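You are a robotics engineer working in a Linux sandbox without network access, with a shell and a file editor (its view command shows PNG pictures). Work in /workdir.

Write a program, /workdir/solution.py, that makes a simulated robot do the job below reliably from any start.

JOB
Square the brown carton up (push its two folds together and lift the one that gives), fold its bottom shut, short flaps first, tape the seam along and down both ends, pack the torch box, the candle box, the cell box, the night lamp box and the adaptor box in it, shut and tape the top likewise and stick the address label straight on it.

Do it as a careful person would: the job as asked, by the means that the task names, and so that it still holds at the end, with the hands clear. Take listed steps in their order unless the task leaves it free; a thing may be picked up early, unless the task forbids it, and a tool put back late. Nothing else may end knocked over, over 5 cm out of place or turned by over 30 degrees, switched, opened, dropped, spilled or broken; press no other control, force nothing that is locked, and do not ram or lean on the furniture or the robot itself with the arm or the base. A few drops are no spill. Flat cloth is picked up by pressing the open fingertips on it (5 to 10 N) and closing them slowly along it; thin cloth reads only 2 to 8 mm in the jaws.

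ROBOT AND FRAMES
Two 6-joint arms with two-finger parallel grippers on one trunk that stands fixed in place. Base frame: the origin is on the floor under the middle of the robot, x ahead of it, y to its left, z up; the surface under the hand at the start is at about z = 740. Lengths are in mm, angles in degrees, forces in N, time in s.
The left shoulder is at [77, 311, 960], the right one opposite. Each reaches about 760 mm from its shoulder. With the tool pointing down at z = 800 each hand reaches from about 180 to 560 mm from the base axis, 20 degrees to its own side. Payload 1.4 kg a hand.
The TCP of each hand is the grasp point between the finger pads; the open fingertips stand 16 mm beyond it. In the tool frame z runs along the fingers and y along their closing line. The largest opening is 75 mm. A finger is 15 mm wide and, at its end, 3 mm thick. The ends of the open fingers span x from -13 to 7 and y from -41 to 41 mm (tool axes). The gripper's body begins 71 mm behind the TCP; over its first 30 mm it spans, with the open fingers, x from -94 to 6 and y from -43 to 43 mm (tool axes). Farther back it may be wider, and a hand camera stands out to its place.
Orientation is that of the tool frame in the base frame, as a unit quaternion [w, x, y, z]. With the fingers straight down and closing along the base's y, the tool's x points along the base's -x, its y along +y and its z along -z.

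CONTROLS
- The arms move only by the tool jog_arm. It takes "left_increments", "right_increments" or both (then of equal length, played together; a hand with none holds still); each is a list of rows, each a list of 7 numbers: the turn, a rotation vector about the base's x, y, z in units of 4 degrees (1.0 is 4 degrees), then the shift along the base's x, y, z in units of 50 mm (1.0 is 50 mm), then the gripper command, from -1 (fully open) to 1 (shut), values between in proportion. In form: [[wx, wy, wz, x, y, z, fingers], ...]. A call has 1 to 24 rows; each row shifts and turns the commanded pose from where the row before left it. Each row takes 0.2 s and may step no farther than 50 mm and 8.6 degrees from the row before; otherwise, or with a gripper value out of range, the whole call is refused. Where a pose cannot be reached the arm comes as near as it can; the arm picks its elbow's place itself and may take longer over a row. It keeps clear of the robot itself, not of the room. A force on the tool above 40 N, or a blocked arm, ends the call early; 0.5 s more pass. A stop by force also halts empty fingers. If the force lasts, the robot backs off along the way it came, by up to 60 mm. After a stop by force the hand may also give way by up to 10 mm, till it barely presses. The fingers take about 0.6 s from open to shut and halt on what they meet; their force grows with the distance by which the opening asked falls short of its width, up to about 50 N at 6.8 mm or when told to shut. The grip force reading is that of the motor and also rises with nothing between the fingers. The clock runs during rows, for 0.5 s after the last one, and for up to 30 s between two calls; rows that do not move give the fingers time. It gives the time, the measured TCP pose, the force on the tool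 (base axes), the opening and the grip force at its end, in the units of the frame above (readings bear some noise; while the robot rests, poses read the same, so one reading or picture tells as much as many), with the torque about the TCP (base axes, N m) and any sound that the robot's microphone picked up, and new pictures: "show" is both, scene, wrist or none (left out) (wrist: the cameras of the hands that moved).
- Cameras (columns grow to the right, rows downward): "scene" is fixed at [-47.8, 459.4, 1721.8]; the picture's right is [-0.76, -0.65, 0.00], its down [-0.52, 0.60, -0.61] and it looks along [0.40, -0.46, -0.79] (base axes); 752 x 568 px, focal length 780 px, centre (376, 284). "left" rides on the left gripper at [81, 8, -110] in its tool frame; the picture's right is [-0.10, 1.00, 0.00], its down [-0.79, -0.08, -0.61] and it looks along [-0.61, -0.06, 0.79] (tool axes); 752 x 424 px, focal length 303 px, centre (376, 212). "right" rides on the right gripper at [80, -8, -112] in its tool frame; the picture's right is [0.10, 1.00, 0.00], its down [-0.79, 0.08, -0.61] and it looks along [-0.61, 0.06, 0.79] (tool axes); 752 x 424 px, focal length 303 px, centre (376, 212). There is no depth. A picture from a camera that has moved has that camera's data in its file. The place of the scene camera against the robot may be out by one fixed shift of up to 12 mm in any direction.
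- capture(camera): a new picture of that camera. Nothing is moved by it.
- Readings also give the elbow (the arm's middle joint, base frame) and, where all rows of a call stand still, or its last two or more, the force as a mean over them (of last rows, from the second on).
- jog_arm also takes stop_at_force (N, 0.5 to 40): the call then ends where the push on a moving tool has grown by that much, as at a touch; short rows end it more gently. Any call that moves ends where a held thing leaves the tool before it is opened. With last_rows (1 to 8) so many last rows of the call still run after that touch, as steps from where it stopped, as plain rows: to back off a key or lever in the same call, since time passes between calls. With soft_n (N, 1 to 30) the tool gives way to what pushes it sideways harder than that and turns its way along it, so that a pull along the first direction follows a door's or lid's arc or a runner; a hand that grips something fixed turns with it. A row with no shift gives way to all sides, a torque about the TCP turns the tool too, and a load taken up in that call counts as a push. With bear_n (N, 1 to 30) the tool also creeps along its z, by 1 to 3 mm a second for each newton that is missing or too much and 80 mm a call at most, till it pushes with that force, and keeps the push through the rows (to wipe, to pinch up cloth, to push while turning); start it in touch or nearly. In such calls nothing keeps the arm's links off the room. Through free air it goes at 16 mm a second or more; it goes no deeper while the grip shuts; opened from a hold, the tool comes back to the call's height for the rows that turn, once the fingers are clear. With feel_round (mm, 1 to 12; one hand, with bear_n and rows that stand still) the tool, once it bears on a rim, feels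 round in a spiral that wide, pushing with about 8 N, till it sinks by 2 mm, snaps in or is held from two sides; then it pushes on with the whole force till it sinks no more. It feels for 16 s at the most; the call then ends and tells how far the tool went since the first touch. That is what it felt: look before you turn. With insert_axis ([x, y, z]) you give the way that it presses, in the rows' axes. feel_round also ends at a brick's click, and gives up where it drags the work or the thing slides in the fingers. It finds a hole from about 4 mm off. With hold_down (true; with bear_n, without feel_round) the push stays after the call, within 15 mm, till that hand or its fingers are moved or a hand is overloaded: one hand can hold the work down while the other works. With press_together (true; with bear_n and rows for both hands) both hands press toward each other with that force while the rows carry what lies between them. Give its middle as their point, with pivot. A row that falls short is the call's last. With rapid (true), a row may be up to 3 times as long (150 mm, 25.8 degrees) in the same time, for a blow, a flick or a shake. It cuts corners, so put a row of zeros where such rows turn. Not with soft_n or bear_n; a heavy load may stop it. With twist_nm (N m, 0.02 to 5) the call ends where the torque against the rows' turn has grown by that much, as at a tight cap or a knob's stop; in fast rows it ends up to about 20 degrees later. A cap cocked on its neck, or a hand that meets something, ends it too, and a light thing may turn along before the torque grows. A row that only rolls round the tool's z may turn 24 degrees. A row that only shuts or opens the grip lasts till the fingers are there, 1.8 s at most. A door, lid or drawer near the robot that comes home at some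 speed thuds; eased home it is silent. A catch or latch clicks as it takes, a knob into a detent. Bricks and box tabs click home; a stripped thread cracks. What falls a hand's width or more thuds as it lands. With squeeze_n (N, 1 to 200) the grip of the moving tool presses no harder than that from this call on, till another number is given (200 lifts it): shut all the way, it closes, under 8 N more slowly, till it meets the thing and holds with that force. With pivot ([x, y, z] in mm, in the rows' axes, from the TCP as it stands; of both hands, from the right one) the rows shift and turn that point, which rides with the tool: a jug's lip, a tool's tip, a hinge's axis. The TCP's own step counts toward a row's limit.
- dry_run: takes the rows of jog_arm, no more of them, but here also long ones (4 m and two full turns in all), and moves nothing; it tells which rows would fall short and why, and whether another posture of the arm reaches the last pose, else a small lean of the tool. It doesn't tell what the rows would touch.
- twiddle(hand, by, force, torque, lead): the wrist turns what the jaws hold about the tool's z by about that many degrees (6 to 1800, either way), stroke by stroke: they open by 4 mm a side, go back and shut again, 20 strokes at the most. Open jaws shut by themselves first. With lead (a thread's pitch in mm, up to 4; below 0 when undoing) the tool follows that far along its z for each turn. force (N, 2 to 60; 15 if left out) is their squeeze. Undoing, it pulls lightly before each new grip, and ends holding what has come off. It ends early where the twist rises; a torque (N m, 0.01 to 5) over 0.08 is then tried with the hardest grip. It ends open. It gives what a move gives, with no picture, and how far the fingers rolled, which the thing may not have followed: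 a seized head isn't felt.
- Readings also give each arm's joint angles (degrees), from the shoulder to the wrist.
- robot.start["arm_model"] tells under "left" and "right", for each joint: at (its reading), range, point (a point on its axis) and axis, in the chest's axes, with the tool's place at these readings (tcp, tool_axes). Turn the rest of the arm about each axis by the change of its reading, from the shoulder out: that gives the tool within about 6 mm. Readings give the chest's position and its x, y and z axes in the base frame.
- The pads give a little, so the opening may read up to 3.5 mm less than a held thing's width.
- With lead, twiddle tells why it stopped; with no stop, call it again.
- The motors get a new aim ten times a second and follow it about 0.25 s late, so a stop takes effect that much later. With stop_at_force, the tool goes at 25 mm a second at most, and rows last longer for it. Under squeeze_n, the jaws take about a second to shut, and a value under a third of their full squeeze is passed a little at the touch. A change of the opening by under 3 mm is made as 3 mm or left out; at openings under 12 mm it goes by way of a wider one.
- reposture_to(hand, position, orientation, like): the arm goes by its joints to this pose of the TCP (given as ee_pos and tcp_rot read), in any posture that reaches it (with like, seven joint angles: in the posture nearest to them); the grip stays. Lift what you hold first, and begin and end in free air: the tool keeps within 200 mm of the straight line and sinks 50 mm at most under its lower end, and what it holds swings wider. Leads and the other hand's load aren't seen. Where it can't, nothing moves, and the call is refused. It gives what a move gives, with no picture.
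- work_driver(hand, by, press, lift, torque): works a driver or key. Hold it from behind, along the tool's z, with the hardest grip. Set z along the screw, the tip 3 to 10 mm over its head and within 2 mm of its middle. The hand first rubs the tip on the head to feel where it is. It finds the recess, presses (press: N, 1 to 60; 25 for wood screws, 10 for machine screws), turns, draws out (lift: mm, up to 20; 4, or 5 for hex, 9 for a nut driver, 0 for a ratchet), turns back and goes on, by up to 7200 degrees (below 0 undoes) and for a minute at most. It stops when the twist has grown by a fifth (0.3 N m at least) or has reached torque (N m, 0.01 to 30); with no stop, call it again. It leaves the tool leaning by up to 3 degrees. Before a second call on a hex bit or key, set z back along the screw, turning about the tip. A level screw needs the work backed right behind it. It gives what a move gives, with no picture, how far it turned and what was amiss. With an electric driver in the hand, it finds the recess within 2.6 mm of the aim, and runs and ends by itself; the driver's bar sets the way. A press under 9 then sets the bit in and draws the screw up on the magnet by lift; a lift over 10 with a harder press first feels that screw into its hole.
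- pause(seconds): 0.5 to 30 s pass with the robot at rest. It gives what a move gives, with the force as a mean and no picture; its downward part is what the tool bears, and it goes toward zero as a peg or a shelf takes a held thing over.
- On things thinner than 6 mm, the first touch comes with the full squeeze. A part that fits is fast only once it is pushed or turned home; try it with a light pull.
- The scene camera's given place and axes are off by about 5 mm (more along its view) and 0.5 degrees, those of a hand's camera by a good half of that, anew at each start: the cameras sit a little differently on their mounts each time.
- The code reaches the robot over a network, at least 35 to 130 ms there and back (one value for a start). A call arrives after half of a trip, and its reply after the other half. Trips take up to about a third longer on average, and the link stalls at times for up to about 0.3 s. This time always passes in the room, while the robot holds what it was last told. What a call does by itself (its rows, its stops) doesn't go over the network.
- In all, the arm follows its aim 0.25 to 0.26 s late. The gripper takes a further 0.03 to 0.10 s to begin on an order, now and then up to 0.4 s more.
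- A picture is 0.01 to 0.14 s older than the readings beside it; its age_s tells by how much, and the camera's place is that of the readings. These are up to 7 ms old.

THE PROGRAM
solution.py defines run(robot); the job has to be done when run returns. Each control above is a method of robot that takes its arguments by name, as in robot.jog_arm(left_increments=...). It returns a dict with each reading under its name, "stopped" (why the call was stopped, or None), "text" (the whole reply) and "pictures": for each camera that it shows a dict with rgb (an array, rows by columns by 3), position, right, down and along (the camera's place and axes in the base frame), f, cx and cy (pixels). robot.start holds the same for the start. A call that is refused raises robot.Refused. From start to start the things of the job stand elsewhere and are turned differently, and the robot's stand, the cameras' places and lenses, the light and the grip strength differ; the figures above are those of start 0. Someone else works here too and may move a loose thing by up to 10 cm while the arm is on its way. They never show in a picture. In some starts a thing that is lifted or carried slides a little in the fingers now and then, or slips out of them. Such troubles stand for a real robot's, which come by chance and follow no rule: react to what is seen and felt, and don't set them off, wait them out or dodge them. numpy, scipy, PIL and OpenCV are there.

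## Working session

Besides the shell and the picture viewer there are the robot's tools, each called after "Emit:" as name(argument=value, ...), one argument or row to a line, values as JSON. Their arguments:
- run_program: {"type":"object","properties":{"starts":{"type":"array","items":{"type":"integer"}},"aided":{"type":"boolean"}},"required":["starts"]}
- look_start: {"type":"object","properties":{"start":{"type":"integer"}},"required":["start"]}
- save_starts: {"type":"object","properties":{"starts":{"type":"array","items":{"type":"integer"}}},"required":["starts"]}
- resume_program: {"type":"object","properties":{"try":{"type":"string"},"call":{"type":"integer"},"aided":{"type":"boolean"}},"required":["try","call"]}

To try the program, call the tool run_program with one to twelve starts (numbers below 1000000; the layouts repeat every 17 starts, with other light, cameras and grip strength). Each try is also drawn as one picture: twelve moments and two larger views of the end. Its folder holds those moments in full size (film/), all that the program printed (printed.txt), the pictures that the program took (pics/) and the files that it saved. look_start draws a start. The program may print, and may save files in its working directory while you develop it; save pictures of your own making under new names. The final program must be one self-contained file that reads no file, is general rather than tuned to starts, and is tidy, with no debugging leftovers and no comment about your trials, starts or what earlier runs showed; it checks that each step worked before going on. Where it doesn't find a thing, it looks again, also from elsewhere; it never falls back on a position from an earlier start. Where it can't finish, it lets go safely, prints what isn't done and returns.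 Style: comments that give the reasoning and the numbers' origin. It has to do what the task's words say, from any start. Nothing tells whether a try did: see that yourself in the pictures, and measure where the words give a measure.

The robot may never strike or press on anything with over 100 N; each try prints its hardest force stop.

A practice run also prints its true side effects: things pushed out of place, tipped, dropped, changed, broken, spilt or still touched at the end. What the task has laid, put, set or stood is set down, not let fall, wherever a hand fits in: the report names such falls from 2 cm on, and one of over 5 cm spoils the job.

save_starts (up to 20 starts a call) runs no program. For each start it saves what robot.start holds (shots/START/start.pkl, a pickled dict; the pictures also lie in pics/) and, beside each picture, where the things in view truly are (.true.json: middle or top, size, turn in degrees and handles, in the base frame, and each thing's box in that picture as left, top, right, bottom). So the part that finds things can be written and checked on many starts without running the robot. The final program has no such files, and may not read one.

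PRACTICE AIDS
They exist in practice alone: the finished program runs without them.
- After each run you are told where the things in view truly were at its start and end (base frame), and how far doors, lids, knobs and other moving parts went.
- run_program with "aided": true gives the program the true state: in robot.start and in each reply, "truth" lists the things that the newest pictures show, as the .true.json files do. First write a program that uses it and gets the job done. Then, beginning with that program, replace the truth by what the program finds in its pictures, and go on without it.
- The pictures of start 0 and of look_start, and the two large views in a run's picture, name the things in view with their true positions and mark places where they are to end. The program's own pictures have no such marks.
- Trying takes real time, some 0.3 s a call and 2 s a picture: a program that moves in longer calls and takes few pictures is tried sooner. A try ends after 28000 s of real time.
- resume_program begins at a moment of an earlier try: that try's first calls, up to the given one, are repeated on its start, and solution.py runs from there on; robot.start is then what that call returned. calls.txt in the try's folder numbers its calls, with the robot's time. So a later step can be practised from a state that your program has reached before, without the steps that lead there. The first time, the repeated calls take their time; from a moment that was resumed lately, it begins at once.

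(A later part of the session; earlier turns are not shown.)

Emit:
run_program(
  starts=[86,87,88,89,90,91,92,95,96,101],
  aided=true,
)

```text
start 86: the program ran to its end; ended at 873 s after 477 calls; force stops 1, the hardest at 40 N; side effects: none; picture: runs/064_start86/film.png
truly, at the start (base frame, mm): brown carton middle [285.0, -4.0, 742.0], turned -91.0 degrees; torch box middle [236.0, 354.0, 759.0], turned -23.0 degrees; brown carton inside top [241.0, -4.0, 818.0], turned -91.0 degrees; candle box middle [294.0, 196.0, 755.0], turned -8.0 degrees; cell box middle [460.0, 220.0, 752.0], turned -161.0 degrees; night lamp box middle [463.0, 332.0, 760.0], turned -158.0 degrees; adaptor box middle [513.0, 43.0, 760.0], turned 20.0 degrees; address label middle [503.0, -177.0, 815.0], turned -105.0 degrees; brown carton left wall middle [286.0, 31.0, 748.0], turned to 2.0 degrees (shut 90.0, open 0.0); brown carton front bottom flap middle [196.0, -3.0, 742.0], turned to 0.0 degrees (shut 90.0, open 0.0); brown carton back wall middle [283.0, -154.0, 751.0], turned to 178.0 degrees (shut 90.0, open 0.0); brown carton left bottom flap middle [201.0, 32.0, 748.0], turned to 0.0 degrees (shut 90.0, open 0.0); brown carton front top flap middle [374.0, -5.0, 742.0], turned to 0.0 degrees (shut 90.0, open 0.0); brown carton left top flap middle [371.0, 30.0, 748.0], turned to 0.0 degrees (shut 90.0, open 0.0); brown carton back bottom flap middle [194.0, -153.0, 751.0], turned to 0.0 degrees (shut 90.0, open 0.0); brown carton back top flap middle [372.0, -155.0, 751.0], turned to 0.0 degrees (shut 90.0, open 0.0)
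truly, at the end (base frame, mm): brown carton middle [431.0, 252.0, 742.0], turned -82.0 degrees; torch box middle [372.0, -134.0, 759.0], turned 0.0 degrees; brown carton inside top [387.0, 245.0, 818.0], turned -82.0 degrees; candle box middle [242.0, 135.0, 755.0], turned -96.0 degrees; cell box middle [251.0, -112.0, 752.0], turned 100.0 degrees; night lamp box middle [257.0, 262.0, 760.0], turned 96.0 degrees; adaptor box middle [239.0, -20.0, 760.0], turned -89.0 degrees; address label middle [503.0, -177.0, 815.0], turned -105.0 degrees; brown carton back bottom flap middle [346.0, 223.0, 894.0], turned to 0.8 degrees (shut 90.0, open 0.0); brown carton back wall middle [434.0, 235.0, 894.0], turned to 96.6 degrees (shut 90.0, open 0.0); brown carton left bottom flap middle [333.0, 342.0, 818.0], turned to 1.0 degrees (shut 90.0, open 0.0); brown carton left wall middle [417.0, 354.0, 818.0], turned to 83.4 degrees (shut 90.0, open 0.0); brown carton back top flap middle [522.0, 247.0, 894.0], turned to 1.0 degrees (shut 90.0, open 0.0); brown carton left top flap middle [501.0, 365.0, 818.0], turned to 0.9 degrees (shut 90.0, open 0.0); red tape gun middle [350.0, -390.0, 769.0], turned 5.0 degrees; brown carton right bottom flap middle [364.0, 121.0, 818.0], turned to 0.4 degrees (shut 90.0, open 0.0)
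truly, parts that move: brown carton left wall turns from 90 (shut) to 0 (open) degrees: 2 at the start, 2 to 132 on the way, 83.4 at the end; brown carton front bottom flap turns from 90 (shut) to 0 (open) degrees: 0 at the start, 0 to 1.3 on the way, 1.2 at the end; brown carton back wall turns from 90 (shut) to 0 (open) degrees: 178 at the start, 45 to 178 on the way, 96.6 at the end; brown carton left bottom flap turns from 90 (shut) to 0 (open) degrees: 0 at the start, 0 to 1.1 on the way, 1 at the end; brown carton front top flap turns from 90 (shut) to 0 (open) degrees: 0 at the start, 0 to 1.3 on the way, 0.7 at the end; brown carton left top flap turns from 90 (shut) to 0 (open) degrees: 0 at the start, 0 to 1.2 on the way, 0.9 at the end; brown carton back bottom flap turns from 90 (shut) to 0 (open) degrees: 0 at the start, 0 to 2 on the way, 0.8 at the end; brown carton back top flap turns from 90 (shut) to 0 (open) degrees: 0 at the start, 0 to 1.2 on the way, 1 at the end

start 87: the program ran to its end; ended at 927 s after 627 calls; force stops 0; side effects: parcel adaptor broken; parcel adaptor is still touched; picture: runs/064_start87/film.png
truly, at the start (base frame, mm): brown carton middle [425.0, -13.0, 742.0], turned -89.0 degrees; torch box middle [395.0, 249.0, 759.0], turned -177.0 degrees; brown carton inside top [380.0, -14.0, 818.0], turned -89.0 degrees; candle box middle [575.0, 169.0, 755.0], turned -67.0 degrees; cell box middle [408.0, 336.0, 752.0], turned 20.0 degrees; night lamp box middle [394.0, 169.0, 760.0], turned -74.0 degrees; adaptor box middle [639.0, -28.0, 760.0], turned -106.0 degrees; address label middle [654.0, -234.0, 815.0], turned -108.0 degrees; brown carton back bottom flap middle [338.0, -164.0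, 751.0], turned to 0.0 degrees (shut 90.0, open 0.0); brown carton front bottom flap middle [336.0, -14.0, 742.0], turned to 0.0 degrees (shut 90.0, open 0.0); brown carton right bottom flap middle [342.0, -199.0, 744.0], turned to -0.0 degrees (shut 90.0, open 0.0); brown carton left bottom flap middle [339.0, 21.0, 748.0], turned to 0.0 degrees (shut 90.0, open 0.0); brown carton left wall middle [424.0, 22.0, 748.0], turned to 2.0 degrees (shut 90.0, open 0.0); brown carton back wall middle [426.0, -163.0, 751.0], turned to 178.0 degrees (shut 90.0, open 0.0); brown carton right wall middle [427.0, -199.0, 744.0], turned to 2.0 degrees (shut 90.0, open 0.0); leaking battery middle [375.0, 480.0, 771.0], turned -90.0 degrees
truly, at the end (base frame, mm): brown carton middle [473.0, 123.0, 792.0], turned -28.0 degrees; adaptor box middle [337.0, -336.0, 1067.0], turned -61.0 degrees; address label middle [654.0, -234.0, 815.0], turned -108.0 degrees; brown carton left top flap middle [342.0, 106.0, 877.0], turned to 1.2 degrees (shut 90.0, open 0.0); red tape gun middle [315.0, -439.0, 769.0], turned 38.0 degrees; brown carton front top flap middle [472.0, 123.0, 881.0], turned to 1.4 degrees (shut 90.0, open 0.0); leaking battery middle [375.0, 480.0, 771.0], turned -90.0 degrees; brown carton left wall middle [341.0, 106.0, 792.0], turned to 87.4 degrees (shut 90.0, open 0.0); lantern hood middle [455.0, 630.0, 874.0], turned -90.0 degrees; brown carton back top flap middle [407.0, -15.0, 881.0], turned to 0.0 degrees (shut 90.0, open 0.0); lantern globe middle [455.0, 630.0, 834.0], turned -90.0 degrees; reflector middle [455.0, 630.0, 820.0], turned -90.0 degrees; lamp unit middle [455.0, 630.0, 821.0], turned -90.0 degrees; screw collar middle [455.0, 630.0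, 797.0], turned -90.0 degrees; brown carton back wall middle [407.0, -15.0, 792.0], turned to 92.6 degrees (shut 90.0, open 0.0)
truly, parts that move: brown carton back bottom flap turns from 90 (shut) to 0 (open) degrees: 0 at the start, -11.7 to 90.4 on the way, 90.3 at the end; brown carton front bottom flap turns from 90 (shut) to 0 (open) degrees: 0 at the start, -2.4 to 90.4 on the way, 90.3 at the end; brown carton right bottom flap turns from 90 (shut) to 0 (open) degrees: -0 at the start, -0 to 153.3 on the way, 89.9 at the end; brown carton left bottom flap turns from 90 (shut) to 0 (open) degrees: 0 at the start, -0.1 to 148.1 on the way, 90 at the end; brown carton left wall turns from 90 (shut) to 0 (open) degrees: 2 at the start, 2 to 98.1 on the way, 87.4 at the end; brown carton back wall turns from 90 (shut) to 0 (open) degrees: 178 at the start, 45 to 178 on the way, 92.6 at the end; brown carton right wall turns from 90 (shut) to 0 (open) degrees: 2 at the start, 2 to 135 on the way, 87.4 at the end; brown carton right top flap turns from 90 (shut) to 0 (open) degrees: -0 at the start, -3.3 to 0.5 on the way, -1 at the end

start 88: the program ran to its end; ended at 1138 s after 724 calls; force stops 0; side effects: none; picture: runs/064_start88/film.png
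truly, at the start (base frame, mm): brown carton middle [467.0, -10.0, 742.0], turned -82.0 degrees; torch box middle [336.0, 297.0, 759.0], turned 4.0 degrees; brown carton inside top [423.0, -17.0, 818.0], turned -82.0 degrees; candle box middle [330.0, 175.0, 755.0], turned -66.0 degrees; cell box middle [512.0, 279.0, 752.0], turned -51.0 degrees; night lamp box middle [647.0, 275.0, 760.0], turned 104.0 degrees; adaptor box middle [643.0, 173.0, 760.0], turned 120.0 degrees; address label middle [659.0, -273.0, 815.0], turned -104.0 degrees; red tape gun middle [426.0, -437.0, 769.0], turned 12.0 degrees; leaking battery middle [375.0, 480.0, 771.0], turned -90.0 degrees; brown carton left bottom flap middle [378.0, 12.0, 748.0], turned to 0.0 degrees (shut 90.0, open 0.0); brown carton right bottom flap middle [410.0, -206.0, 744.0], turned to -0.0 degrees (shut 90.0, open 0.0); brown carton left wall middle [462.0, 25.0, 748.0], turned to 2.0 degrees (shut 90.0, open 0.0); brown carton back bottom flap middle [401.0, -171.0, 751.0], turned to 0.0 degrees (shut 90.0, open 0.0); brown carton front bottom flap middle [379.0, -23.0, 742.0], turned to 0.0 degrees (shut 90.0, open 0.0); brown carton right wall middle [494.0, -193.0, 744.0], turned to 2.0 degrees (shut 90.0, open 0.0)
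truly, at the end (base frame, mm): brown carton middle [410.0, 15.0, 792.0], turned 151.0 degrees; address label middle [439.0, 86.0, 845.0], turned -119.0 degrees; brown carton right top flap middle [381.0, 121.0, 838.0], turned to 91.3 degrees (shut 90.0, open 0.0); red tape gun middle [428.0, -438.0, 769.0], turned 12.0 degrees; leaking battery middle [375.0, 480.0, 771.0], turned -90.0 degrees; brown carton right wall middle [346.0, 138.0, 792.0], turned to 87.4 degrees (shut 90.0, open 0.0); brown carton back top flap middle [460.0, 120.0, 843.0], turned to 90.3 degrees (shut 90.0, open 0.0); lantern hood middle [455.0, 630.0, 874.0], turned -90.0 degrees; brown carton back wall middle [479.0, 153.0, 792.0], turned to 92.6 degrees (shut 90.0, open 0.0); brown carton front top flap middle [429.0, 49.0, 843.0], turned to 90.3 degrees (shut 90.0, open 0.0); lantern globe middle [455.0, 630.0, 834.0], turned -90.0 degrees; reflector middle [455.0, 630.0, 820.0], turned -90.0 degrees; scrap tray middle [525.0, 465.0, 755.0], turned -93.0 degrees; lamp unit middle [455.0, 630.0, 821.0], turned -90.0 degrees; brown carton left top flap middle [508.0, 47.0, 839.0], turned to 90.0 degrees (shut 90.0, open 0.0); screw collar middle [455.0, 630.0, 797.0], turned -90.0 degrees
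truly, parts that move: brown carton left bottom flap turns from 90 (shut) to 0 (open) degrees: 0 at the start, 0 to 147.7 on the way, 89.7 at the end; brown carton right bottom flap turns from 90 (shut) to 0 (open) degrees: -0 at the start, -0.1 to 153.6 on the way, 89.9 at the end; brown carton left wall turns from 90 (shut) to 0 (open) degrees: 2 at the start, 2 to 101.9 on the way, 87.4 at the end; brown carton back bottom flap turns from 90 (shut) to 0 (open) degrees: 0 at the start, -9.5 to 90.4 on the way, 90 at the end; brown carton front bottom flap turns from 90 (shut) to 0 (open) degrees: 0 at the start, -3 to 90.3 on the way, 90 at the end; brown carton right wall turns from 90 (shut) to 0 (open) degrees: 2 at the start, 2 to 135 on the way, 87.4 at the end; brown carton back wall turns from 90 (shut) to 0 (open) degrees: 178 at the start, 45 to 178 on the way, 92.6 at the end; brown carton left top flap turns from 90 (shut) to 0 (open) degrees: 0 at the start, -3.2 to 100.9 on the way, 90 at the end

start 89: the program ran to its end; ended at 1398 s after 918 calls; force stops 0; side effects: none; picture: runs/064_start89/film.png
truly, at the start (base frame, mm): brown carton middle [379.0, 41.0, 742.0], turned -103.0 degrees; torch box middle [344.0, 352.0, 759.0], turned -49.0 degrees; brown carton inside top [335.0, 51.0, 818.0], turned -103.0 degrees; candle box middle [366.0, 217.0, 755.0], turned -7.0 degrees; cell box middle [452.0, 317.0, 752.0], turned 84.0 degrees; night lamp box middle [585.0, 126.0, 760.0], turned -53.0 degrees; adaptor box middle [523.0, 226.0, 760.0], turned -73.0 degrees; address label middle [538.0, -218.0, 815.0], turned -102.0 degrees; brown carton back bottom flap middle [259.0, -86.0, 751.0], turned to 0.0 degrees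 (shut 90.0, open 0.0); brown carton back wall middle [346.0, -105.0, 751.0], turned to 178.0 degrees (shut 90.0, open 0.0); brown carton front bottom flap middle [292.0, 61.0, 742.0], turned to 0.0 degrees (shut 90.0, open 0.0); brown carton left bottom flap middle [303.0, 94.0, 748.0], turned to 0.0 degrees (shut 90.0, open 0.0); brown carton left wall middle [386.0, 76.0, 748.0], turned to 2.0 degrees (shut 90.0, open 0.0); brown carton back top flap middle [433.0, -124.0, 751.0], turned to 0.0 degrees (shut 90.0, open 0.0); brown carton front top flap middle [465.0, 22.0, 742.0], turned to 0.0 degrees (shut 90.0, open 0.0); brown carton left top flap middle [469.0, 57.0, 748.0], turned to 0.0 degrees (shut 90.0, open 0.0)
truly, at the end (base frame, mm): brown carton middle [481.0, 166.0, 792.0], turned -24.0 degrees; address label middle [453.0, 98.0, 845.0], turned -113.0 degrees; brown carton left top flap middle [386.0, 127.0, 837.0], turned to 92.5 degrees (shut 90.0, open 0.0); red tape gun middle [424.0, -413.0, 769.0], turned 0.0 degrees; leaking battery middle [325.0, 480.0, 771.0], turned -90.0 degrees; brown carton front top flap middle [465.0, 131.0, 843.0], turned to 90.3 degrees (shut 90.0, open 0.0); brown carton left wall middle [350.0, 141.0, 792.0], turned to 87.4 degrees (shut 90.0, open 0.0); lantern hood middle [405.0, 630.0, 874.0], turned -90.0 degrees; lantern globe middle [405.0, 630.0, 834.0], turned -90.0 degrees; scrap tray middle [475.0, 465.0, 755.0], turned -93.0 degrees; brown carton back top flap middle [439.0, 58.0, 843.0], turned to 90.2 degrees (shut 90.0, open 0.0); label feeder middle [564.0, -224.0, 777.0], turned -102.0 degrees; reflector middle [405.0, 630.0, 820.0], turned -90.0 degrees; lamp unit middle [405.0, 630.0, 821.0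], turned -90.0 degrees; screw collar middle [405.0, 630.0, 797.0], turned -90.0 degrees; brown carton right top flap middle [519.0, 63.0, 839.0], turned to 90.0 degrees (shut 90.0, open 0.0)
truly, parts that move: brown carton back bottom flap turns from 90 (shut) to 0 (open) degrees: 0 at the start, -14.9 to 90.3 on the way, 90 at the end; brown carton back wall turns from 90 (shut) to 0 (open) degrees: 178 at the start, 45 to 178 on the way, 92.6 at the end; brown carton front bottom flap turns from 90 (shut) to 0 (open) degrees: 0 at the start, -3.1 to 90.4 on the way, 90 at the end; brown carton left bottom flap turns from 90 (shut) to 0 (open) degrees: 0 at the start, 0 to 147.3 on the way, 89.7 at the end; brown carton left wall turns from 90 (shut) to 0 (open) degrees: 2 at the start, 2 to 103.7 on the way, 87.4 at the end; brown carton back top flap turns from 90 (shut) to 0 (open) degrees: 0 at the start, -5.4 to 90.4 on the way, 90.2 at the end; brown carton front top flap turns from 90 (shut) to 0 (open) degrees: 0 at the start, -1.9 to 90.4 on the way, 90.3 at the end; brown carton left top flap turns from 90 (shut) to 0 (open) degrees: 0 at the start, 0 to 153.2 on the way, 92.5 at the end

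start 90: the program ran to its end; ended at 1338 s after 915 calls; force stops 0; side effects: none; picture: runs/064_start90/film.png
truly, at the start (base frame, mm): brown carton middle [410.0, 35.0, 742.0], turned -90.0 degrees; torch box middle [402.0, 399.0, 759.0], turned -8.0 degrees; brown carton inside top [365.0, 35.0, 818.0], turned -90.0 degrees; candle box middle [284.0, 288.0, 755.0], turned 93.0 degrees; cell box middle [648.0, 256.0, 752.0], turned -21.0 degrees; night lamp box middle [490.0, 240.0, 760.0], turned -4.0 degrees; adaptor box middle [606.0, 55.0, 760.0], turned -100.0 degrees; address label middle [630.0, -210.0, 815.0], turned -90.0 degrees; red tape gun middle [439.0, -351.0, 769.0], turned 2.0 degrees; brown carton left bottom flap middle [325.0, 70.0, 748.0], turned to 0.0 degrees (shut 90.0, open 0.0); brown carton left wall middle [410.0, 70.0, 748.0], turned to 2.0 degrees (shut 90.0, open 0.0); brown carton front bottom flap middle [321.0, 35.0, 742.0], turned to 0.0 degrees (shut 90.0, open 0.0); brown carton right bottom flap middle [325.0, -150.0, 744.0], turned to -0.0 degrees (shut 90.0, open 0.0); brown carton left top flap middle [495.0, 70.0, 748.0], turned to 0.0 degrees (shut 90.0, open 0.0); brown carton right wall middle [410.0, -150.0, 744.0], turned to 2.0 degrees (shut 90.0, open 0.0); brown carton back bottom flap middle [321.0, -115.0, 751.0], turned to 0.0 degrees (shut 90.0, open 0.0)
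truly, at the end (base frame, mm): brown carton middle [454.0, 103.0, 792.0], turned -27.0 degrees; address label middle [416.0, 33.0, 845.0], turned -117.0 degrees; red tape gun middle [438.0, -351.0, 769.0], turned 2.0 degrees; brown carton left top flap middle [357.0, 69.0, 838.0], turned to 91.6 degrees (shut 90.0, open 0.0); leaking battery middle [375.0, 530.0, 771.0], turned -90.0 degrees; brown carton front top flap middle [437.0, 69.0, 843.0], turned to 90.3 degrees (shut 90.0, open 0.0); brown carton left wall middle [322.0, 84.0, 792.0], turned to 87.4 degrees (shut 90.0, open 0.0); lantern hood middle [455.0, 680.0, 874.0], turned -90.0 degrees; brown carton back top flap middle [407.0, -2.0, 843.0], turned to 90.3 degrees (shut 90.0, open 0.0); scrap tray middle [525.0, 515.0, 755.0], turned -93.0 degrees; brown carton back wall middle [390.0, -36.0, 792.0], turned to 92.6 degrees (shut 90.0, open 0.0); lantern globe middle [455.0, 680.0, 834.0], turned -90.0 degrees
truly, parts that move: brown carton left bottom flap turns from 90 (shut) to 0 (open) degrees: 0 at the start, 0 to 147.3 on the way, 89.7 at the end; brown carton left wall turns from 90 (shut) to 0 (open) degrees: 2 at the start, 2 to 97.2 on the way, 87.4 at the end; brown carton front bottom flap turns from 90 (shut) to 0 (open) degrees: 0 at the start, -0.5 to 90.4 on the way, 90 at the end; brown carton right bottom flap turns from 90 (shut) to 0 (open) degrees: -0 at the start, -0.6 to 151.6 on the way, 89.7 at the end; brown carton left top flap turns from 90 (shut) to 0 (open) degrees: 0 at the start, 0 to 151.7 on the way, 91.6 at the end; brown carton right wall turns from 90 (shut) to 0 (open) degrees: 2 at the start, 2 to 135 on the way, 87.4 at the end; brown carton back bottom flap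 turns from 90 (shut) to 0 (open) degrees: 0 at the start, -12.5 to 90.3 on the way, 90 at the end; brown carton back wall turns from 90 (shut) to 0 (open) degrees: 178 at the start, 45 to 178 on the way, 92.6 at the end

start 91: the program ran to its end; ended at 1282 s after 823 calls; force stops 0; side effects: none; picture: runs/064_start91/film.png
truly, at the start (base frame, mm): brown carton middle [321.0, -77.0, 742.0], turned -100.0 degrees; torch box middle [348.0, 267.0, 759.0], turned 23.0 degrees; brown carton inside top [277.0, -70.0, 818.0], turned -100.0 degrees; candle box middle [276.0, 131.0, 755.0], turned 118.0 degrees; cell box middle [535.0, 255.0, 752.0], turned 121.0 degrees; night lamp box middle [479.0, 121.0, 760.0], turned 17.0 degrees; adaptor box middle [550.0, -137.0, 760.0], turned 76.0 degrees; address label middle [560.0, -283.0, 815.0], turned -107.0 degrees; lantern hood middle [405.0, 580.0, 874.0], turned -90.0 degrees; leaking battery middle [325.0, 430.0, 771.0], turned -90.0 degrees; lantern globe middle [405.0, 580.0, 834.0], turned -90.0 degrees; reflector middle [405.0, 580.0, 820.0], turned -90.0 degrees; lamp unit middle [405.0, 580.0, 821.0], turned -90.0 degrees; screw collar middle [405.0, 580.0, 797.0], turned -90.0 degrees; lantern base middle [405.0, 580.0, 766.0], turned -90.0 degrees; red tape gun middle [429.0, -466.0, 769.0], turned -6.0 degrees
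truly, at the end (base frame, mm): brown carton middle [475.0, 87.0, 792.0], turned -30.0 degrees; address label middle [439.0, 21.0, 846.0], turned -117.0 degrees; lantern hood middle [405.0, 580.0, 874.0], turned -90.0 degrees; leaking battery middle [325.0, 430.0, 771.0], turned -90.0 degrees; lantern globe middle [405.0, 580.0, 834.0], turned -90.0 degrees; red tape gun middle [431.0, -464.0, 769.0], turned -5.0 degrees; reflector middle [405.0, 580.0, 820.0], turned -90.0 degrees; lamp unit middle [405.0, 580.0, 821.0], turned -90.0 degrees; scrap tray middle [475.0, 415.0, 755.0], turned -93.0 degrees; brown carton left top flap middle [377.0, 57.0, 839.0], turned to 90.0 degrees (shut 90.0, open 0.0); screw collar middle [405.0, 580.0, 797.0], turned -90.0 degrees; brown carton front top flap middle [456.0, 54.0, 843.0], turned to 90.3 degrees (shut 90.0, open 0.0); brown carton left wall middle [343.0, 75.0, 792.0], turned to 87.4 degrees (shut 90.0, open 0.0); label feeder middle [585.0, -291.0, 777.0], turned -107.0 degrees; lantern base middle [405.0, 580.0, 766.0], turned -90.0 degrees; brown carton back top flap middle [423.0, -16.0, 843.0], turned to 90.3 degrees (shut 90.0, open 0.0)
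truly, parts that move: brown carton right wall turns from 90 (shut) to 0 (open) degrees: 2 at the start, 2 to 135 on the way, 87.4 at the end; brown carton right top flap turns from 90 (shut) to 0 (open) degrees: -0 at the start, -2.9 to 100.9 on the way, 90 at the end; brown carton right bottom flap turns from 90 (shut) to 0 (open) degrees: -0 at the start, -0 to 153.6 on the way, 89.7 at the end; brown carton back wall turns from 90 (shut) to 0 (open) degrees: 178 at the start, 45 to 178 on the way, 92.6 at the end; brown carton back top flap turns from 90 (shut) to 0 (open) degrees: 0 at the start, -3.2 to 90.3 on the way, 90.3 at the end; brown carton back bottom flap turns from 90 (shut) to 0 (open) degrees: 0 at the start, -11.9 to 90.4 on the way, 90 at the end; brown carton left bottom flap turns from 90 (shut) to 0 (open) degrees: 0 at the start, 0 to 147 on the way, 89.7 at the end; brown carton left wall turns from 90 (shut) to 0 (open) degrees: 2 at the start, 2 to 99.4 on the way, 87.4 at the end

start 92: the program ran to its end; ended at 1545 s after 990 calls; force stops 0; side effects: none; picture: runs/064_start92/film.png
truly, at the start (base frame, mm): brown carton middle [459.0, -157.0, 742.0], turned -89.0 degrees; torch box middle [555.0, 4.0, 759.0], turned -3.0 degrees; brown carton inside top [414.0, -158.0, 818.0], turned -89.0 degrees; candle box middle [373.0, 42.0, 755.0], turned 155.0 degrees; cell box middle [548.0, 123.0, 752.0], turned 152.0 degrees; night lamp box middle [455.0, 157.0, 760.0], turned -102.0 degrees; adaptor box middle [703.0, 127.0, 760.0], turned -91.0 degrees; address label middle [688.0, -383.0, 815.0], turned -102.0 degrees; brown carton front bottom flap middle [370.0, -158.0, 742.0], turned to 0.0 degrees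 (shut 90.0, open 0.0); brown carton left bottom flap middle [374.0, -123.0, 748.0], turned to 0.0 degrees (shut 90.0, open 0.0); brown carton back bottom flap middle [372.0, -308.0, 751.0], turned to 0.0 degrees (shut 90.0, open 0.0); brown carton left wall middle [459.0, -122.0, 748.0], turned to 2.0 degrees (shut 90.0, open 0.0); lantern hood middle [505.0, 480.0, 874.0], turned -90.0 degrees; brown carton back wall middle [461.0, -307.0, 751.0], turned to 178.0 degrees (shut 90.0, open 0.0); lantern globe middle [505.0, 480.0, 834.0], turned -90.0 degrees; leaking battery middle [425.0, 330.0, 771.0], turned -90.0 degrees
truly, at the end (base frame, mm): brown carton middle [392.0, -14.0, 792.0], turned 149.0 degrees; address label middle [427.0, 57.0, 845.0], turned -121.0 degrees; lantern hood middle [505.0, 480.0, 874.0], turned -90.0 degrees; leaking battery middle [425.0, 330.0, 771.0], turned -90.0 degrees; lantern globe middle [505.0, 480.0, 834.0], turned -90.0 degrees; reflector middle [505.0, 480.0, 820.0], turned -90.0 degrees; lamp unit middle [505.0, 480.0, 821.0], turned -90.0 degrees; brown carton right top flap middle [367.0, 92.0, 838.0], turned to 91.0 degrees (shut 90.0, open 0.0); screw collar middle [505.0, 480.0, 797.0], turned -90.0 degrees; brown carton back top flap middle [447.0, 88.0, 843.0], turned to 90.3 degrees (shut 90.0, open 0.0); brown carton right wall middle [333.0, 110.0, 792.0], turned to 87.9 degrees (shut 90.0, open 0.0); brown carton back wall middle [466.0, 120.0, 792.0], turned to 92.1 degrees (shut 90.0, open 0.0); lantern base middle [505.0, 480.0, 766.0], turned -90.0 degrees; brown carton front top flap middle [412.0, 19.0, 843.0], turned to 90.2 degrees (shut 90.0, open 0.0); scrap tray middle [575.0, 315.0, 755.0],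 turned -93.0 degrees; brown carton left top flap middle [492.0, 14.0, 839.0], turned to 90.0 degrees (shut 90.0, open 0.0)
truly, parts that move: brown carton front bottom flap turns from 90 (shut) to 0 (open) degrees: 0 at the start, -4.2 to 90.4 on the way, 90 at the end; brown carton left bottom flap turns from 90 (shut) to 0 (open) degrees: 0 at the start, 0 to 150.5 on the way, 89.7 at the end; brown carton back bottom flap turns from 90 (shut) to 0 (open) degrees: 0 at the start, -11.3 to 90.4 on the way, 90 at the end; brown carton left wall turns from 90 (shut) to 0 (open) degrees: 2 at the start, 2 to 135 on the way, 87.9 at the end; brown carton back wall turns from 90 (shut) to 0 (open) degrees: 178 at the start, 45 to 178 on the way, 92.1 at the end; brown carton left top flap turns from 90 (shut) to 0 (open) degrees: 0 at the start, -3.8 to 106.1 on the way, 90 at the end; brown carton front top flap turns from 90 (shut) to 0 (open) degrees: 0 at the start, -21.2 to 90.4 on the way, 90.2 at the end; brown carton back top flap turns from 90 (shut) to 0 (open) degrees: 0 at the start, -14.3 to 90.4 on the way, 90.3 at the end

start 95: the program ran to its end; ended at 1487 s after 1002 calls; force stops 3, the hardest at 41 N; side effects: none; picture: runs/064_start95/film.png
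truly, at the start (base frame, mm): brown carton middle [377.0, -77.0, 742.0], turned -84.0 degrees; torch box middle [500.0, 255.0, 759.0], turned 158.0 degrees; brown carton inside top [333.0, -81.0, 818.0], turned -84.0 degrees; candle box middle [376.0, 134.0, 755.0], turned 164.0 degrees; cell box middle [605.0, 89.0, 752.0], turned -116.0 degrees; night lamp box middle [671.0, 215.0, 760.0], turned -164.0 degrees; adaptor box middle [597.0, -139.0, 760.0], turned -12.0 degrees; address label middle [677.0, -294.0, 815.0], turned -78.0 degrees; leaking battery middle [425.0, 430.0, 771.0], turned -90.0 degrees; lantern hood middle [505.0, 580.0, 874.0], turned -90.0 degrees; lantern globe middle [505.0, 580.0, 834.0], turned -90.0 degrees; reflector middle [505.0, 580.0, 820.0], turned -90.0 degrees; lamp unit middle [505.0, 580.0, 821.0], turned -90.0 degrees; screw collar middle [505.0, 580.0, 797.0], turned -90.0 degrees; brown carton right bottom flap middle [311.0, -269.0, 744.0], turned to -0.0 degrees (shut 90.0, open 0.0); lantern base middle [505.0, 580.0, 766.0], turned -90.0 degrees
truly, at the end (base frame, mm): brown carton middle [307.0, 54.0, 793.0], turned 137.0 degrees; cell box middle [371.0, 145.0, 809.0], turned -61.0 degrees; address label middle [677.0, -294.0, 815.0], turned -78.0 degrees; brown carton right top flap middle [303.0, 164.0, 838.0], turned to 92.1 degrees (shut 90.0, open 0.0); brown carton back top flap middle [380.0, 143.0, 845.0], turned to 86.4 degrees (shut 90.0, open 0.0); leaking battery middle [425.0, 430.0, 771.0], turned -90.0 degrees; brown carton right wall middle [274.0, 188.0, 793.0], turned to 87.5 degrees (shut 90.0, open 0.0); red tape gun middle [359.0, -410.0, 769.0], turned -87.0 degrees; brown carton back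 wall middle [406.0, 171.0, 792.0], turned to 92.5 degrees (shut 90.0, open 0.0); lantern hood middle [505.0, 580.0, 874.0], turned -90.0 degrees; brown carton front top flap middle [333.0, 82.0, 843.0], turned to 89.9 degrees (shut 90.0, open 0.0); lantern globe middle [505.0, 580.0, 834.0], turned -90.0 degrees; brown carton left top flap middle [410.0, 62.0, 839.0], turned to 89.7 degrees (shut 90.0, open 0.0); reflector middle [505.0, 580.0, 820.0], turned -90.0 degrees; lamp unit middle [505.0, 580.0, 821.0], turned -90.0 degrees; screw collar middle [505.0, 580.0, 797.0], turned -90.0 degrees
truly, parts that move: brown carton right bottom flap turns from 90 (shut) to 0 (open) degrees: -0 at the start, -0 to 150.5 on the way, 89.7 at the end; brown carton back bottom flap turns from 90 (shut) to 0 (open) degrees: 0 at the start, -8.2 to 90.4 on the way, 89.9 at the end; brown carton right wall turns from 90 (shut) to 0 (open) degrees: 2 at the start, 2 to 135 on the way, 87.5 at the end; brown carton back wall turns from 90 (shut) to 0 (open) degrees: 178 at the start, 45 to 178 on the way, 92.5 at the end; brown carton back top flap turns from 90 (shut) to 0 (open) degrees: 0 at the start, -1.3 to 87.2 on the way, 86.4 at the end; brown carton left bottom flap turns from 90 (shut) to 0 (open) degrees: 0 at the start, 0 to 148.5 on the way, 89.6 at the end; brown carton left wall turns from 90 (shut) to 0 (open) degrees: 2 at the start, 2 to 135 on the way, 87.5 at the end; brown carton left top flap turns from 90 (shut) to 0 (open) degrees: 0 at the start, -4.9 to 100.9 on the way, 89.7 at the end

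start 96: the program ran to its end; ended at 1141 s after 776 calls; force stops 0; side effects: none; picture: runs/064_start96/film.png
truly, at the start (base frame, mm): brown carton middle [460.0, -15.0, 742.0], turned -90.0 degrees; torch box middle [384.0, 353.0, 759.0], turned 42.0 degrees; brown carton inside top [415.0, -15.0, 818.0], turned -90.0 degrees; candle box middle [386.0, 142.0, 755.0], turned -165.0 degrees; cell box middle [592.0, 301.0, 752.0], turned -104.0 degrees; night lamp box middle [641.0, 46.0, 760.0], turned -143.0 degrees; adaptor box middle [696.0, 241.0, 760.0], turned -77.0 degrees; address label middle [680.0, -260.0, 815.0], turned -90.0 degrees; brown carton back bottom flap middle [371.0, -165.0, 751.0], turned to 0.0 degrees (shut 90.0, open 0.0); brown carton front bottom flap middle [371.0, -15.0, 742.0], turned to 0.0 degrees (shut 90.0, open 0.0); brown carton left bottom flap middle [375.0, 20.0, 748.0], turned to 0.0 degrees (shut 90.0, open 0.0); brown carton back wall middle [460.0, -165.0, 751.0], turned to 178.0 degrees (shut 90.0, open 0.0); brown carton left wall middle [460.0, 20.0, 748.0], turned to 2.0 degrees (shut 90.0, open 0.0); leaking battery middle [425.0, 480.0, 771.0], turned -90.0 degrees; brown carton back top flap middle [549.0, -165.0, 751.0], turned to 0.0 degrees (shut 90.0, open 0.0); brown carton front top flap middle [549.0, -15.0, 742.0], turned to 0.0 degrees (shut 90.0, open 0.0)
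truly, at the end (base frame, mm): brown carton middle [405.0, 4.0, 792.0], turned 154.0 degrees; address label middle [432.0, 75.0, 845.0], turned -116.0 degrees; brown carton right top flap middle [370.0, 108.0, 838.0], turned to 91.8 degrees (shut 90.0, open 0.0); brown carton back top flap middle [449.0, 111.0, 843.0], turned to 90.3 degrees (shut 90.0, open 0.0); leaking battery middle [425.0, 480.0, 771.0], turned -90.0 degrees; brown carton right wall middle [335.0, 124.0, 792.0], turned to 87.4 degrees (shut 90.0, open 0.0); red tape gun middle [492.0, -402.0, 769.0], turned 2.0 degrees; brown carton back wall middle [466.0, 145.0, 792.0], turned to 92.6 degrees (shut 90.0, open 0.0); brown carton front top flap middle [421.0, 39.0, 843.0], turned to 90.2 degrees (shut 90.0, open 0.0); lantern hood middle [505.0, 630.0, 874.0], turned -90.0 degrees; lantern globe middle [505.0, 630.0, 834.0], turned -90.0 degrees; brown carton left top flap middle [501.0, 41.0, 839.0], turned to 89.9 degrees (shut 90.0, open 0.0); reflector middle [505.0, 630.0, 820.0], turned -90.0 degrees; lamp unit middle [505.0, 630.0, 821.0], turned -90.0 degrees
truly, parts that move: brown carton back bottom flap turns from 90 (shut) to 0 (open) degrees: 0 at the start, -9.7 to 90.3 on the way, 90 at the end; brown carton front bottom flap turns from 90 (shut) to 0 (open) degrees: 0 at the start, -2.9 to 90.4 on the way, 90 at the end; brown carton left bottom flap turns from 90 (shut) to 0 (open) degrees: 0 at the start, 0 to 148.3 on the way, 89.7 at the end; brown carton back wall turns from 90 (shut) to 0 (open) degrees: 178 at the start, 45 to 178 on the way, 92.6 at the end; brown carton left wall turns from 90 (shut) to 0 (open) degrees: 2 at the start, 2 to 100.7 on the way, 87.4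 at the end; brown carton back top flap turns from 90 (shut) to 0 (open) degrees: 0 at the start, -1 to 90.4 on the way, 90.3 at the end; brown carton front top flap turns from 90 (shut) to 0 (open) degrees: 0 at the start, -3.5 to 90.4 on the way, 90.2 at the end; brown carton left top flap turns from 90 (shut) to 0 (open) degrees: 0 at the start, -2.9 to 100.7 on the way, 89.9 at the end

start 101: the program ran to its end; ended at 659 s after 393 calls; force stops 0; side effects: none; picture: runs/064_start101/film.png
truly, at the start (base frame, mm): brown carton middle [510.0, -115.0, 742.0], turned -90.0 degrees; torch box middle [398.0, 259.0, 759.0], turned 34.0 degrees; brown carton inside top [465.0, -115.0, 818.0], turned -90.0 degrees; candle box middle [586.0, 135.0, 755.0], turned -74.0 degrees; cell box middle [710.0, 148.0, 752.0], turned -31.0 degrees; night lamp box middle [556.0, 259.0, 760.0], turned 3.0 degrees; adaptor box middle [691.0, -37.0, 760.0], turned -101.0 degrees; address label middle [730.0, -360.0, 815.0], turned -90.0 degrees; leaking battery middle [475.0, 380.0, 771.0], turned -90.0 degrees; lantern hood middle [555.0, 530.0, 874.0], turned -90.0 degrees; red tape gun middle [539.0, -501.0, 769.0], turned 2.0 degrees; lantern globe middle [555.0, 530.0, 834.0], turned -90.0 degrees; reflector middle [555.0, 530.0, 820.0], turned -90.0 degrees; lamp unit middle [555.0, 530.0, 821.0], turned -90.0 degrees; screw collar middle [555.0, 530.0, 797.0], turned -90.0 degrees; brown carton right bottom flap middle [425.0, -300.0, 744.0], turned to -0.0 degrees (shut 90.0, open 0.0)
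truly, at the end (base frame, mm): brown carton middle [530.0, 57.0, 742.0], turned -104.0 degrees; torch box middle [398.0, 259.0, 759.0], turned 34.0 degrees; brown carton inside top [487.0, 68.0, 818.0], turned -104.0 degrees; candle box middle [665.0, 219.0, 755.0], turned 22.0 degrees; cell box middle [710.0, 148.0, 752.0], turned -31.0 degrees; night lamp box middle [555.0, 261.0, 760.0], turned 3.0 degrees; adaptor box middle [380.0, 158.0, 760.0], turned -57.0 degrees; address label middle [730.0, -360.0, 815.0], turned -90.0 degrees; leaking battery middle [475.0, 380.0, 771.0], turned -90.0 degrees; lantern hood middle [555.0, 530.0, 874.0], turned -90.0 degrees; lantern globe middle [555.0, 530.0, 834.0], turned -90.0 degrees; reflector middle [555.0, 530.0, 820.0], turned -90.0 degrees; lamp unit middle [555.0, 530.0, 821.0], turned -90.0 degrees; screw collar middle [555.0, 530.0, 797.0], turned -90.0 degrees; red tape gun middle [539.0, -501.0, 769.0], turned 2.0 degrees; brown carton left bottom flap middle [457.0, 113.0, 757.0], turned to -0.1 degrees (shut 90.0, open 0.0)
truly, parts that move: brown carton right bottom flap turns from 90 (shut) to 0 (open) degrees: -0 at the start, -0.2 to 0.5 on the way, 0.4 at the end; brown carton back bottom flap turns from 90 (shut) to 0 (open) degrees: 0 at the start, 0 to 1 on the way, 0.2 at the end; brown carton back wall turns from 90 (shut) to 0 (open) degrees: 178 at the start, 119.5 to 178 on the way, 171 at the end; brown carton front bottom flap turns from 90 (shut) to 0 (open) degrees: 0 at the start, -0.1 to 1.1 on the way, 0.8 at the end; brown carton back top flap turns from 90 (shut) to 0 (open) degrees: 0 at the start, 0 to 0.1 on the way, 0.1 at the end; brown carton left bottom flap turns from 90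 (shut) to 0 (open) degrees: 0 at the start, -0.4 to 0.5 on the way, -0.1 at the end; brown carton left wall turns from 90 (shut) to 0 (open) degrees: 2 at the start, 2 to 60.6 on the way, 9 at the end; brown carton left top flap turns from 90 (shut) to 0 (open) degrees: 0 at the start, -1 to 0 on the way, -0.4 at the end
```

```bash
cd /workdir; for s in 86 87 88 89 90 91 92 95 96 101; do echo "--- $s"; awk '/^==/{st=$2} /TROUBLE|>>|^END/{print NR" "st": "$0}' runs/064_start$s/out.txt | sed -E 's/; the commanded pose.*//; s/out of reach, approached as far as the arm can: row [0-9]+//; s/  +/ /g' | grep -v "TROUBLE stopped" | cut -c1-140; done
```

```text
--- 86
30 0: >> 68 stopped in row 5 (left hand): the held thing left the tool
61 0: >> 130 stopped in row 4 (left hand): the held thing left the tool
76 0: >> 149 stopped in row 4 (left hand): the held thing left the tool
79 0: !! TROUBLE in let_go something is in the hand's way
117 0: !! TROUBLE the adaptor box has been moved
131 0: !! TROUBLE the carton has been moved
204 0: !! TROUBLE no room to square up
236 0: >> 471 stopped in row 4 (right hand): the force on the tool passed its limit at 40 N (the readings are from after the stop)
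240 0: END 0 squaring the carton: stopped in row 4 (right hand): the force on the tool passed its limit at 40 N (the readings are from after
--- 87
267 10: !! TROUBLE the adaptor box has been moved
278 10: !! TROUBLE something is in the hand's way
290 10: !! TROUBLE the adaptor box was missed
294 10: >> 567 heard: crack
304 10: !! TROUBLE the adaptor box can't be found
317 10: !! TROUBLE the adaptor box can't be found
330 10: !! TROUBLE the adaptor box can't be found
333 10: END 10 packing the adaptor box: the adaptor box can't be found
--- 88
401 end: END all done
--- 89
28 0: >> 71 stopped in row 1 (left hand): the held thing left the tool
31 0: !! TROUBLE in let_go something is in the hand's way
209 3: !! TROUBLE the tape has a gap
245 3: >> 458 right hand (row 10: the arm would meet the other arm; short by 7.0 mm and 0.0 degrees)
480 16: >> 892 right hand (row 7: the arm would meet the other arm; short by 3.0 mm and 0.0 degrees)
481 16: >> REFUSED 892 reposture_to it found no way there; nothing moved
492 end: END all done
--- 90
222 8: !! TROUBLE the cell box has been moved
268 10: !! TROUBLE the adaptor box was missed
392 12: !! TROUBLE the tape has a gap
444 12: !! TROUBLE the tape has a gap
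520 end: END all done
--- 91
34 0: >> 87 left hand (row 1: the arm can't take that pose from this posture; short by 0.0 mm and 3.0 degrees)
265 9: !! TROUBLE the night lamp box has been moved
360 12: >> 666 stopped in row 8 (right hand): the held thing left the tool
437 end: END all done
--- 92
76 0: !! TROUBLE the candle box has been moved
100 0: !! TROUBLE the carton has been moved
291 7: !! TROUBLE the candle box has been moved
506 end: END all done
--- 95
41 0: !! TROUBLE the lower layer could not be pinned
218 5: !! TROUBLE the cell box has been moved
273 8: !! TROUBLE the cell box was missed
404 12: !! TROUBLE the roller has come off the top
423 12: >> 788 stopped in row 5 (left hand): the force on the tool passed its limit at 41 N (the readings are from after the stop)
454 12: !! TROUBLE no room to hold the carton
470 12: >> 885 stopped in row 5 (left hand): the force on the tool passed its limit at 41 N (the readings are from after the stop)
501 12: !! TROUBLE no room to hold the carton
520 12: >> 985 stopped in row 5 (left hand): the force on the tool passed its limit at 41 N (the readings are from after the stop)
524 12: END 12 taping the top: stopped in row 5 (left hand): the force on the tool passed its limit at 41 N (the readings are from after the
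--- 96
414 end: END all done
--- 101
29 0: !! TROUBLE the lower layer could not be pinned
41 0: !! TROUBLE the candle box has been moved
53 0: !! TROUBLE the candle box has been moved
96 0: >> 217 heard: thud
97 0: >> 217 stopped in row 8 (right hand): the held thing left the tool
113 0: >> 243 heard: thud
130 0: !! TROUBLE the candle box has been moved
156 0: !! TROUBLE no room to reach the cell box
183 0: !! TROUBLE no room to reach the cell box
186 0: END 0 squaring the carton: no room to reach the cell box
```

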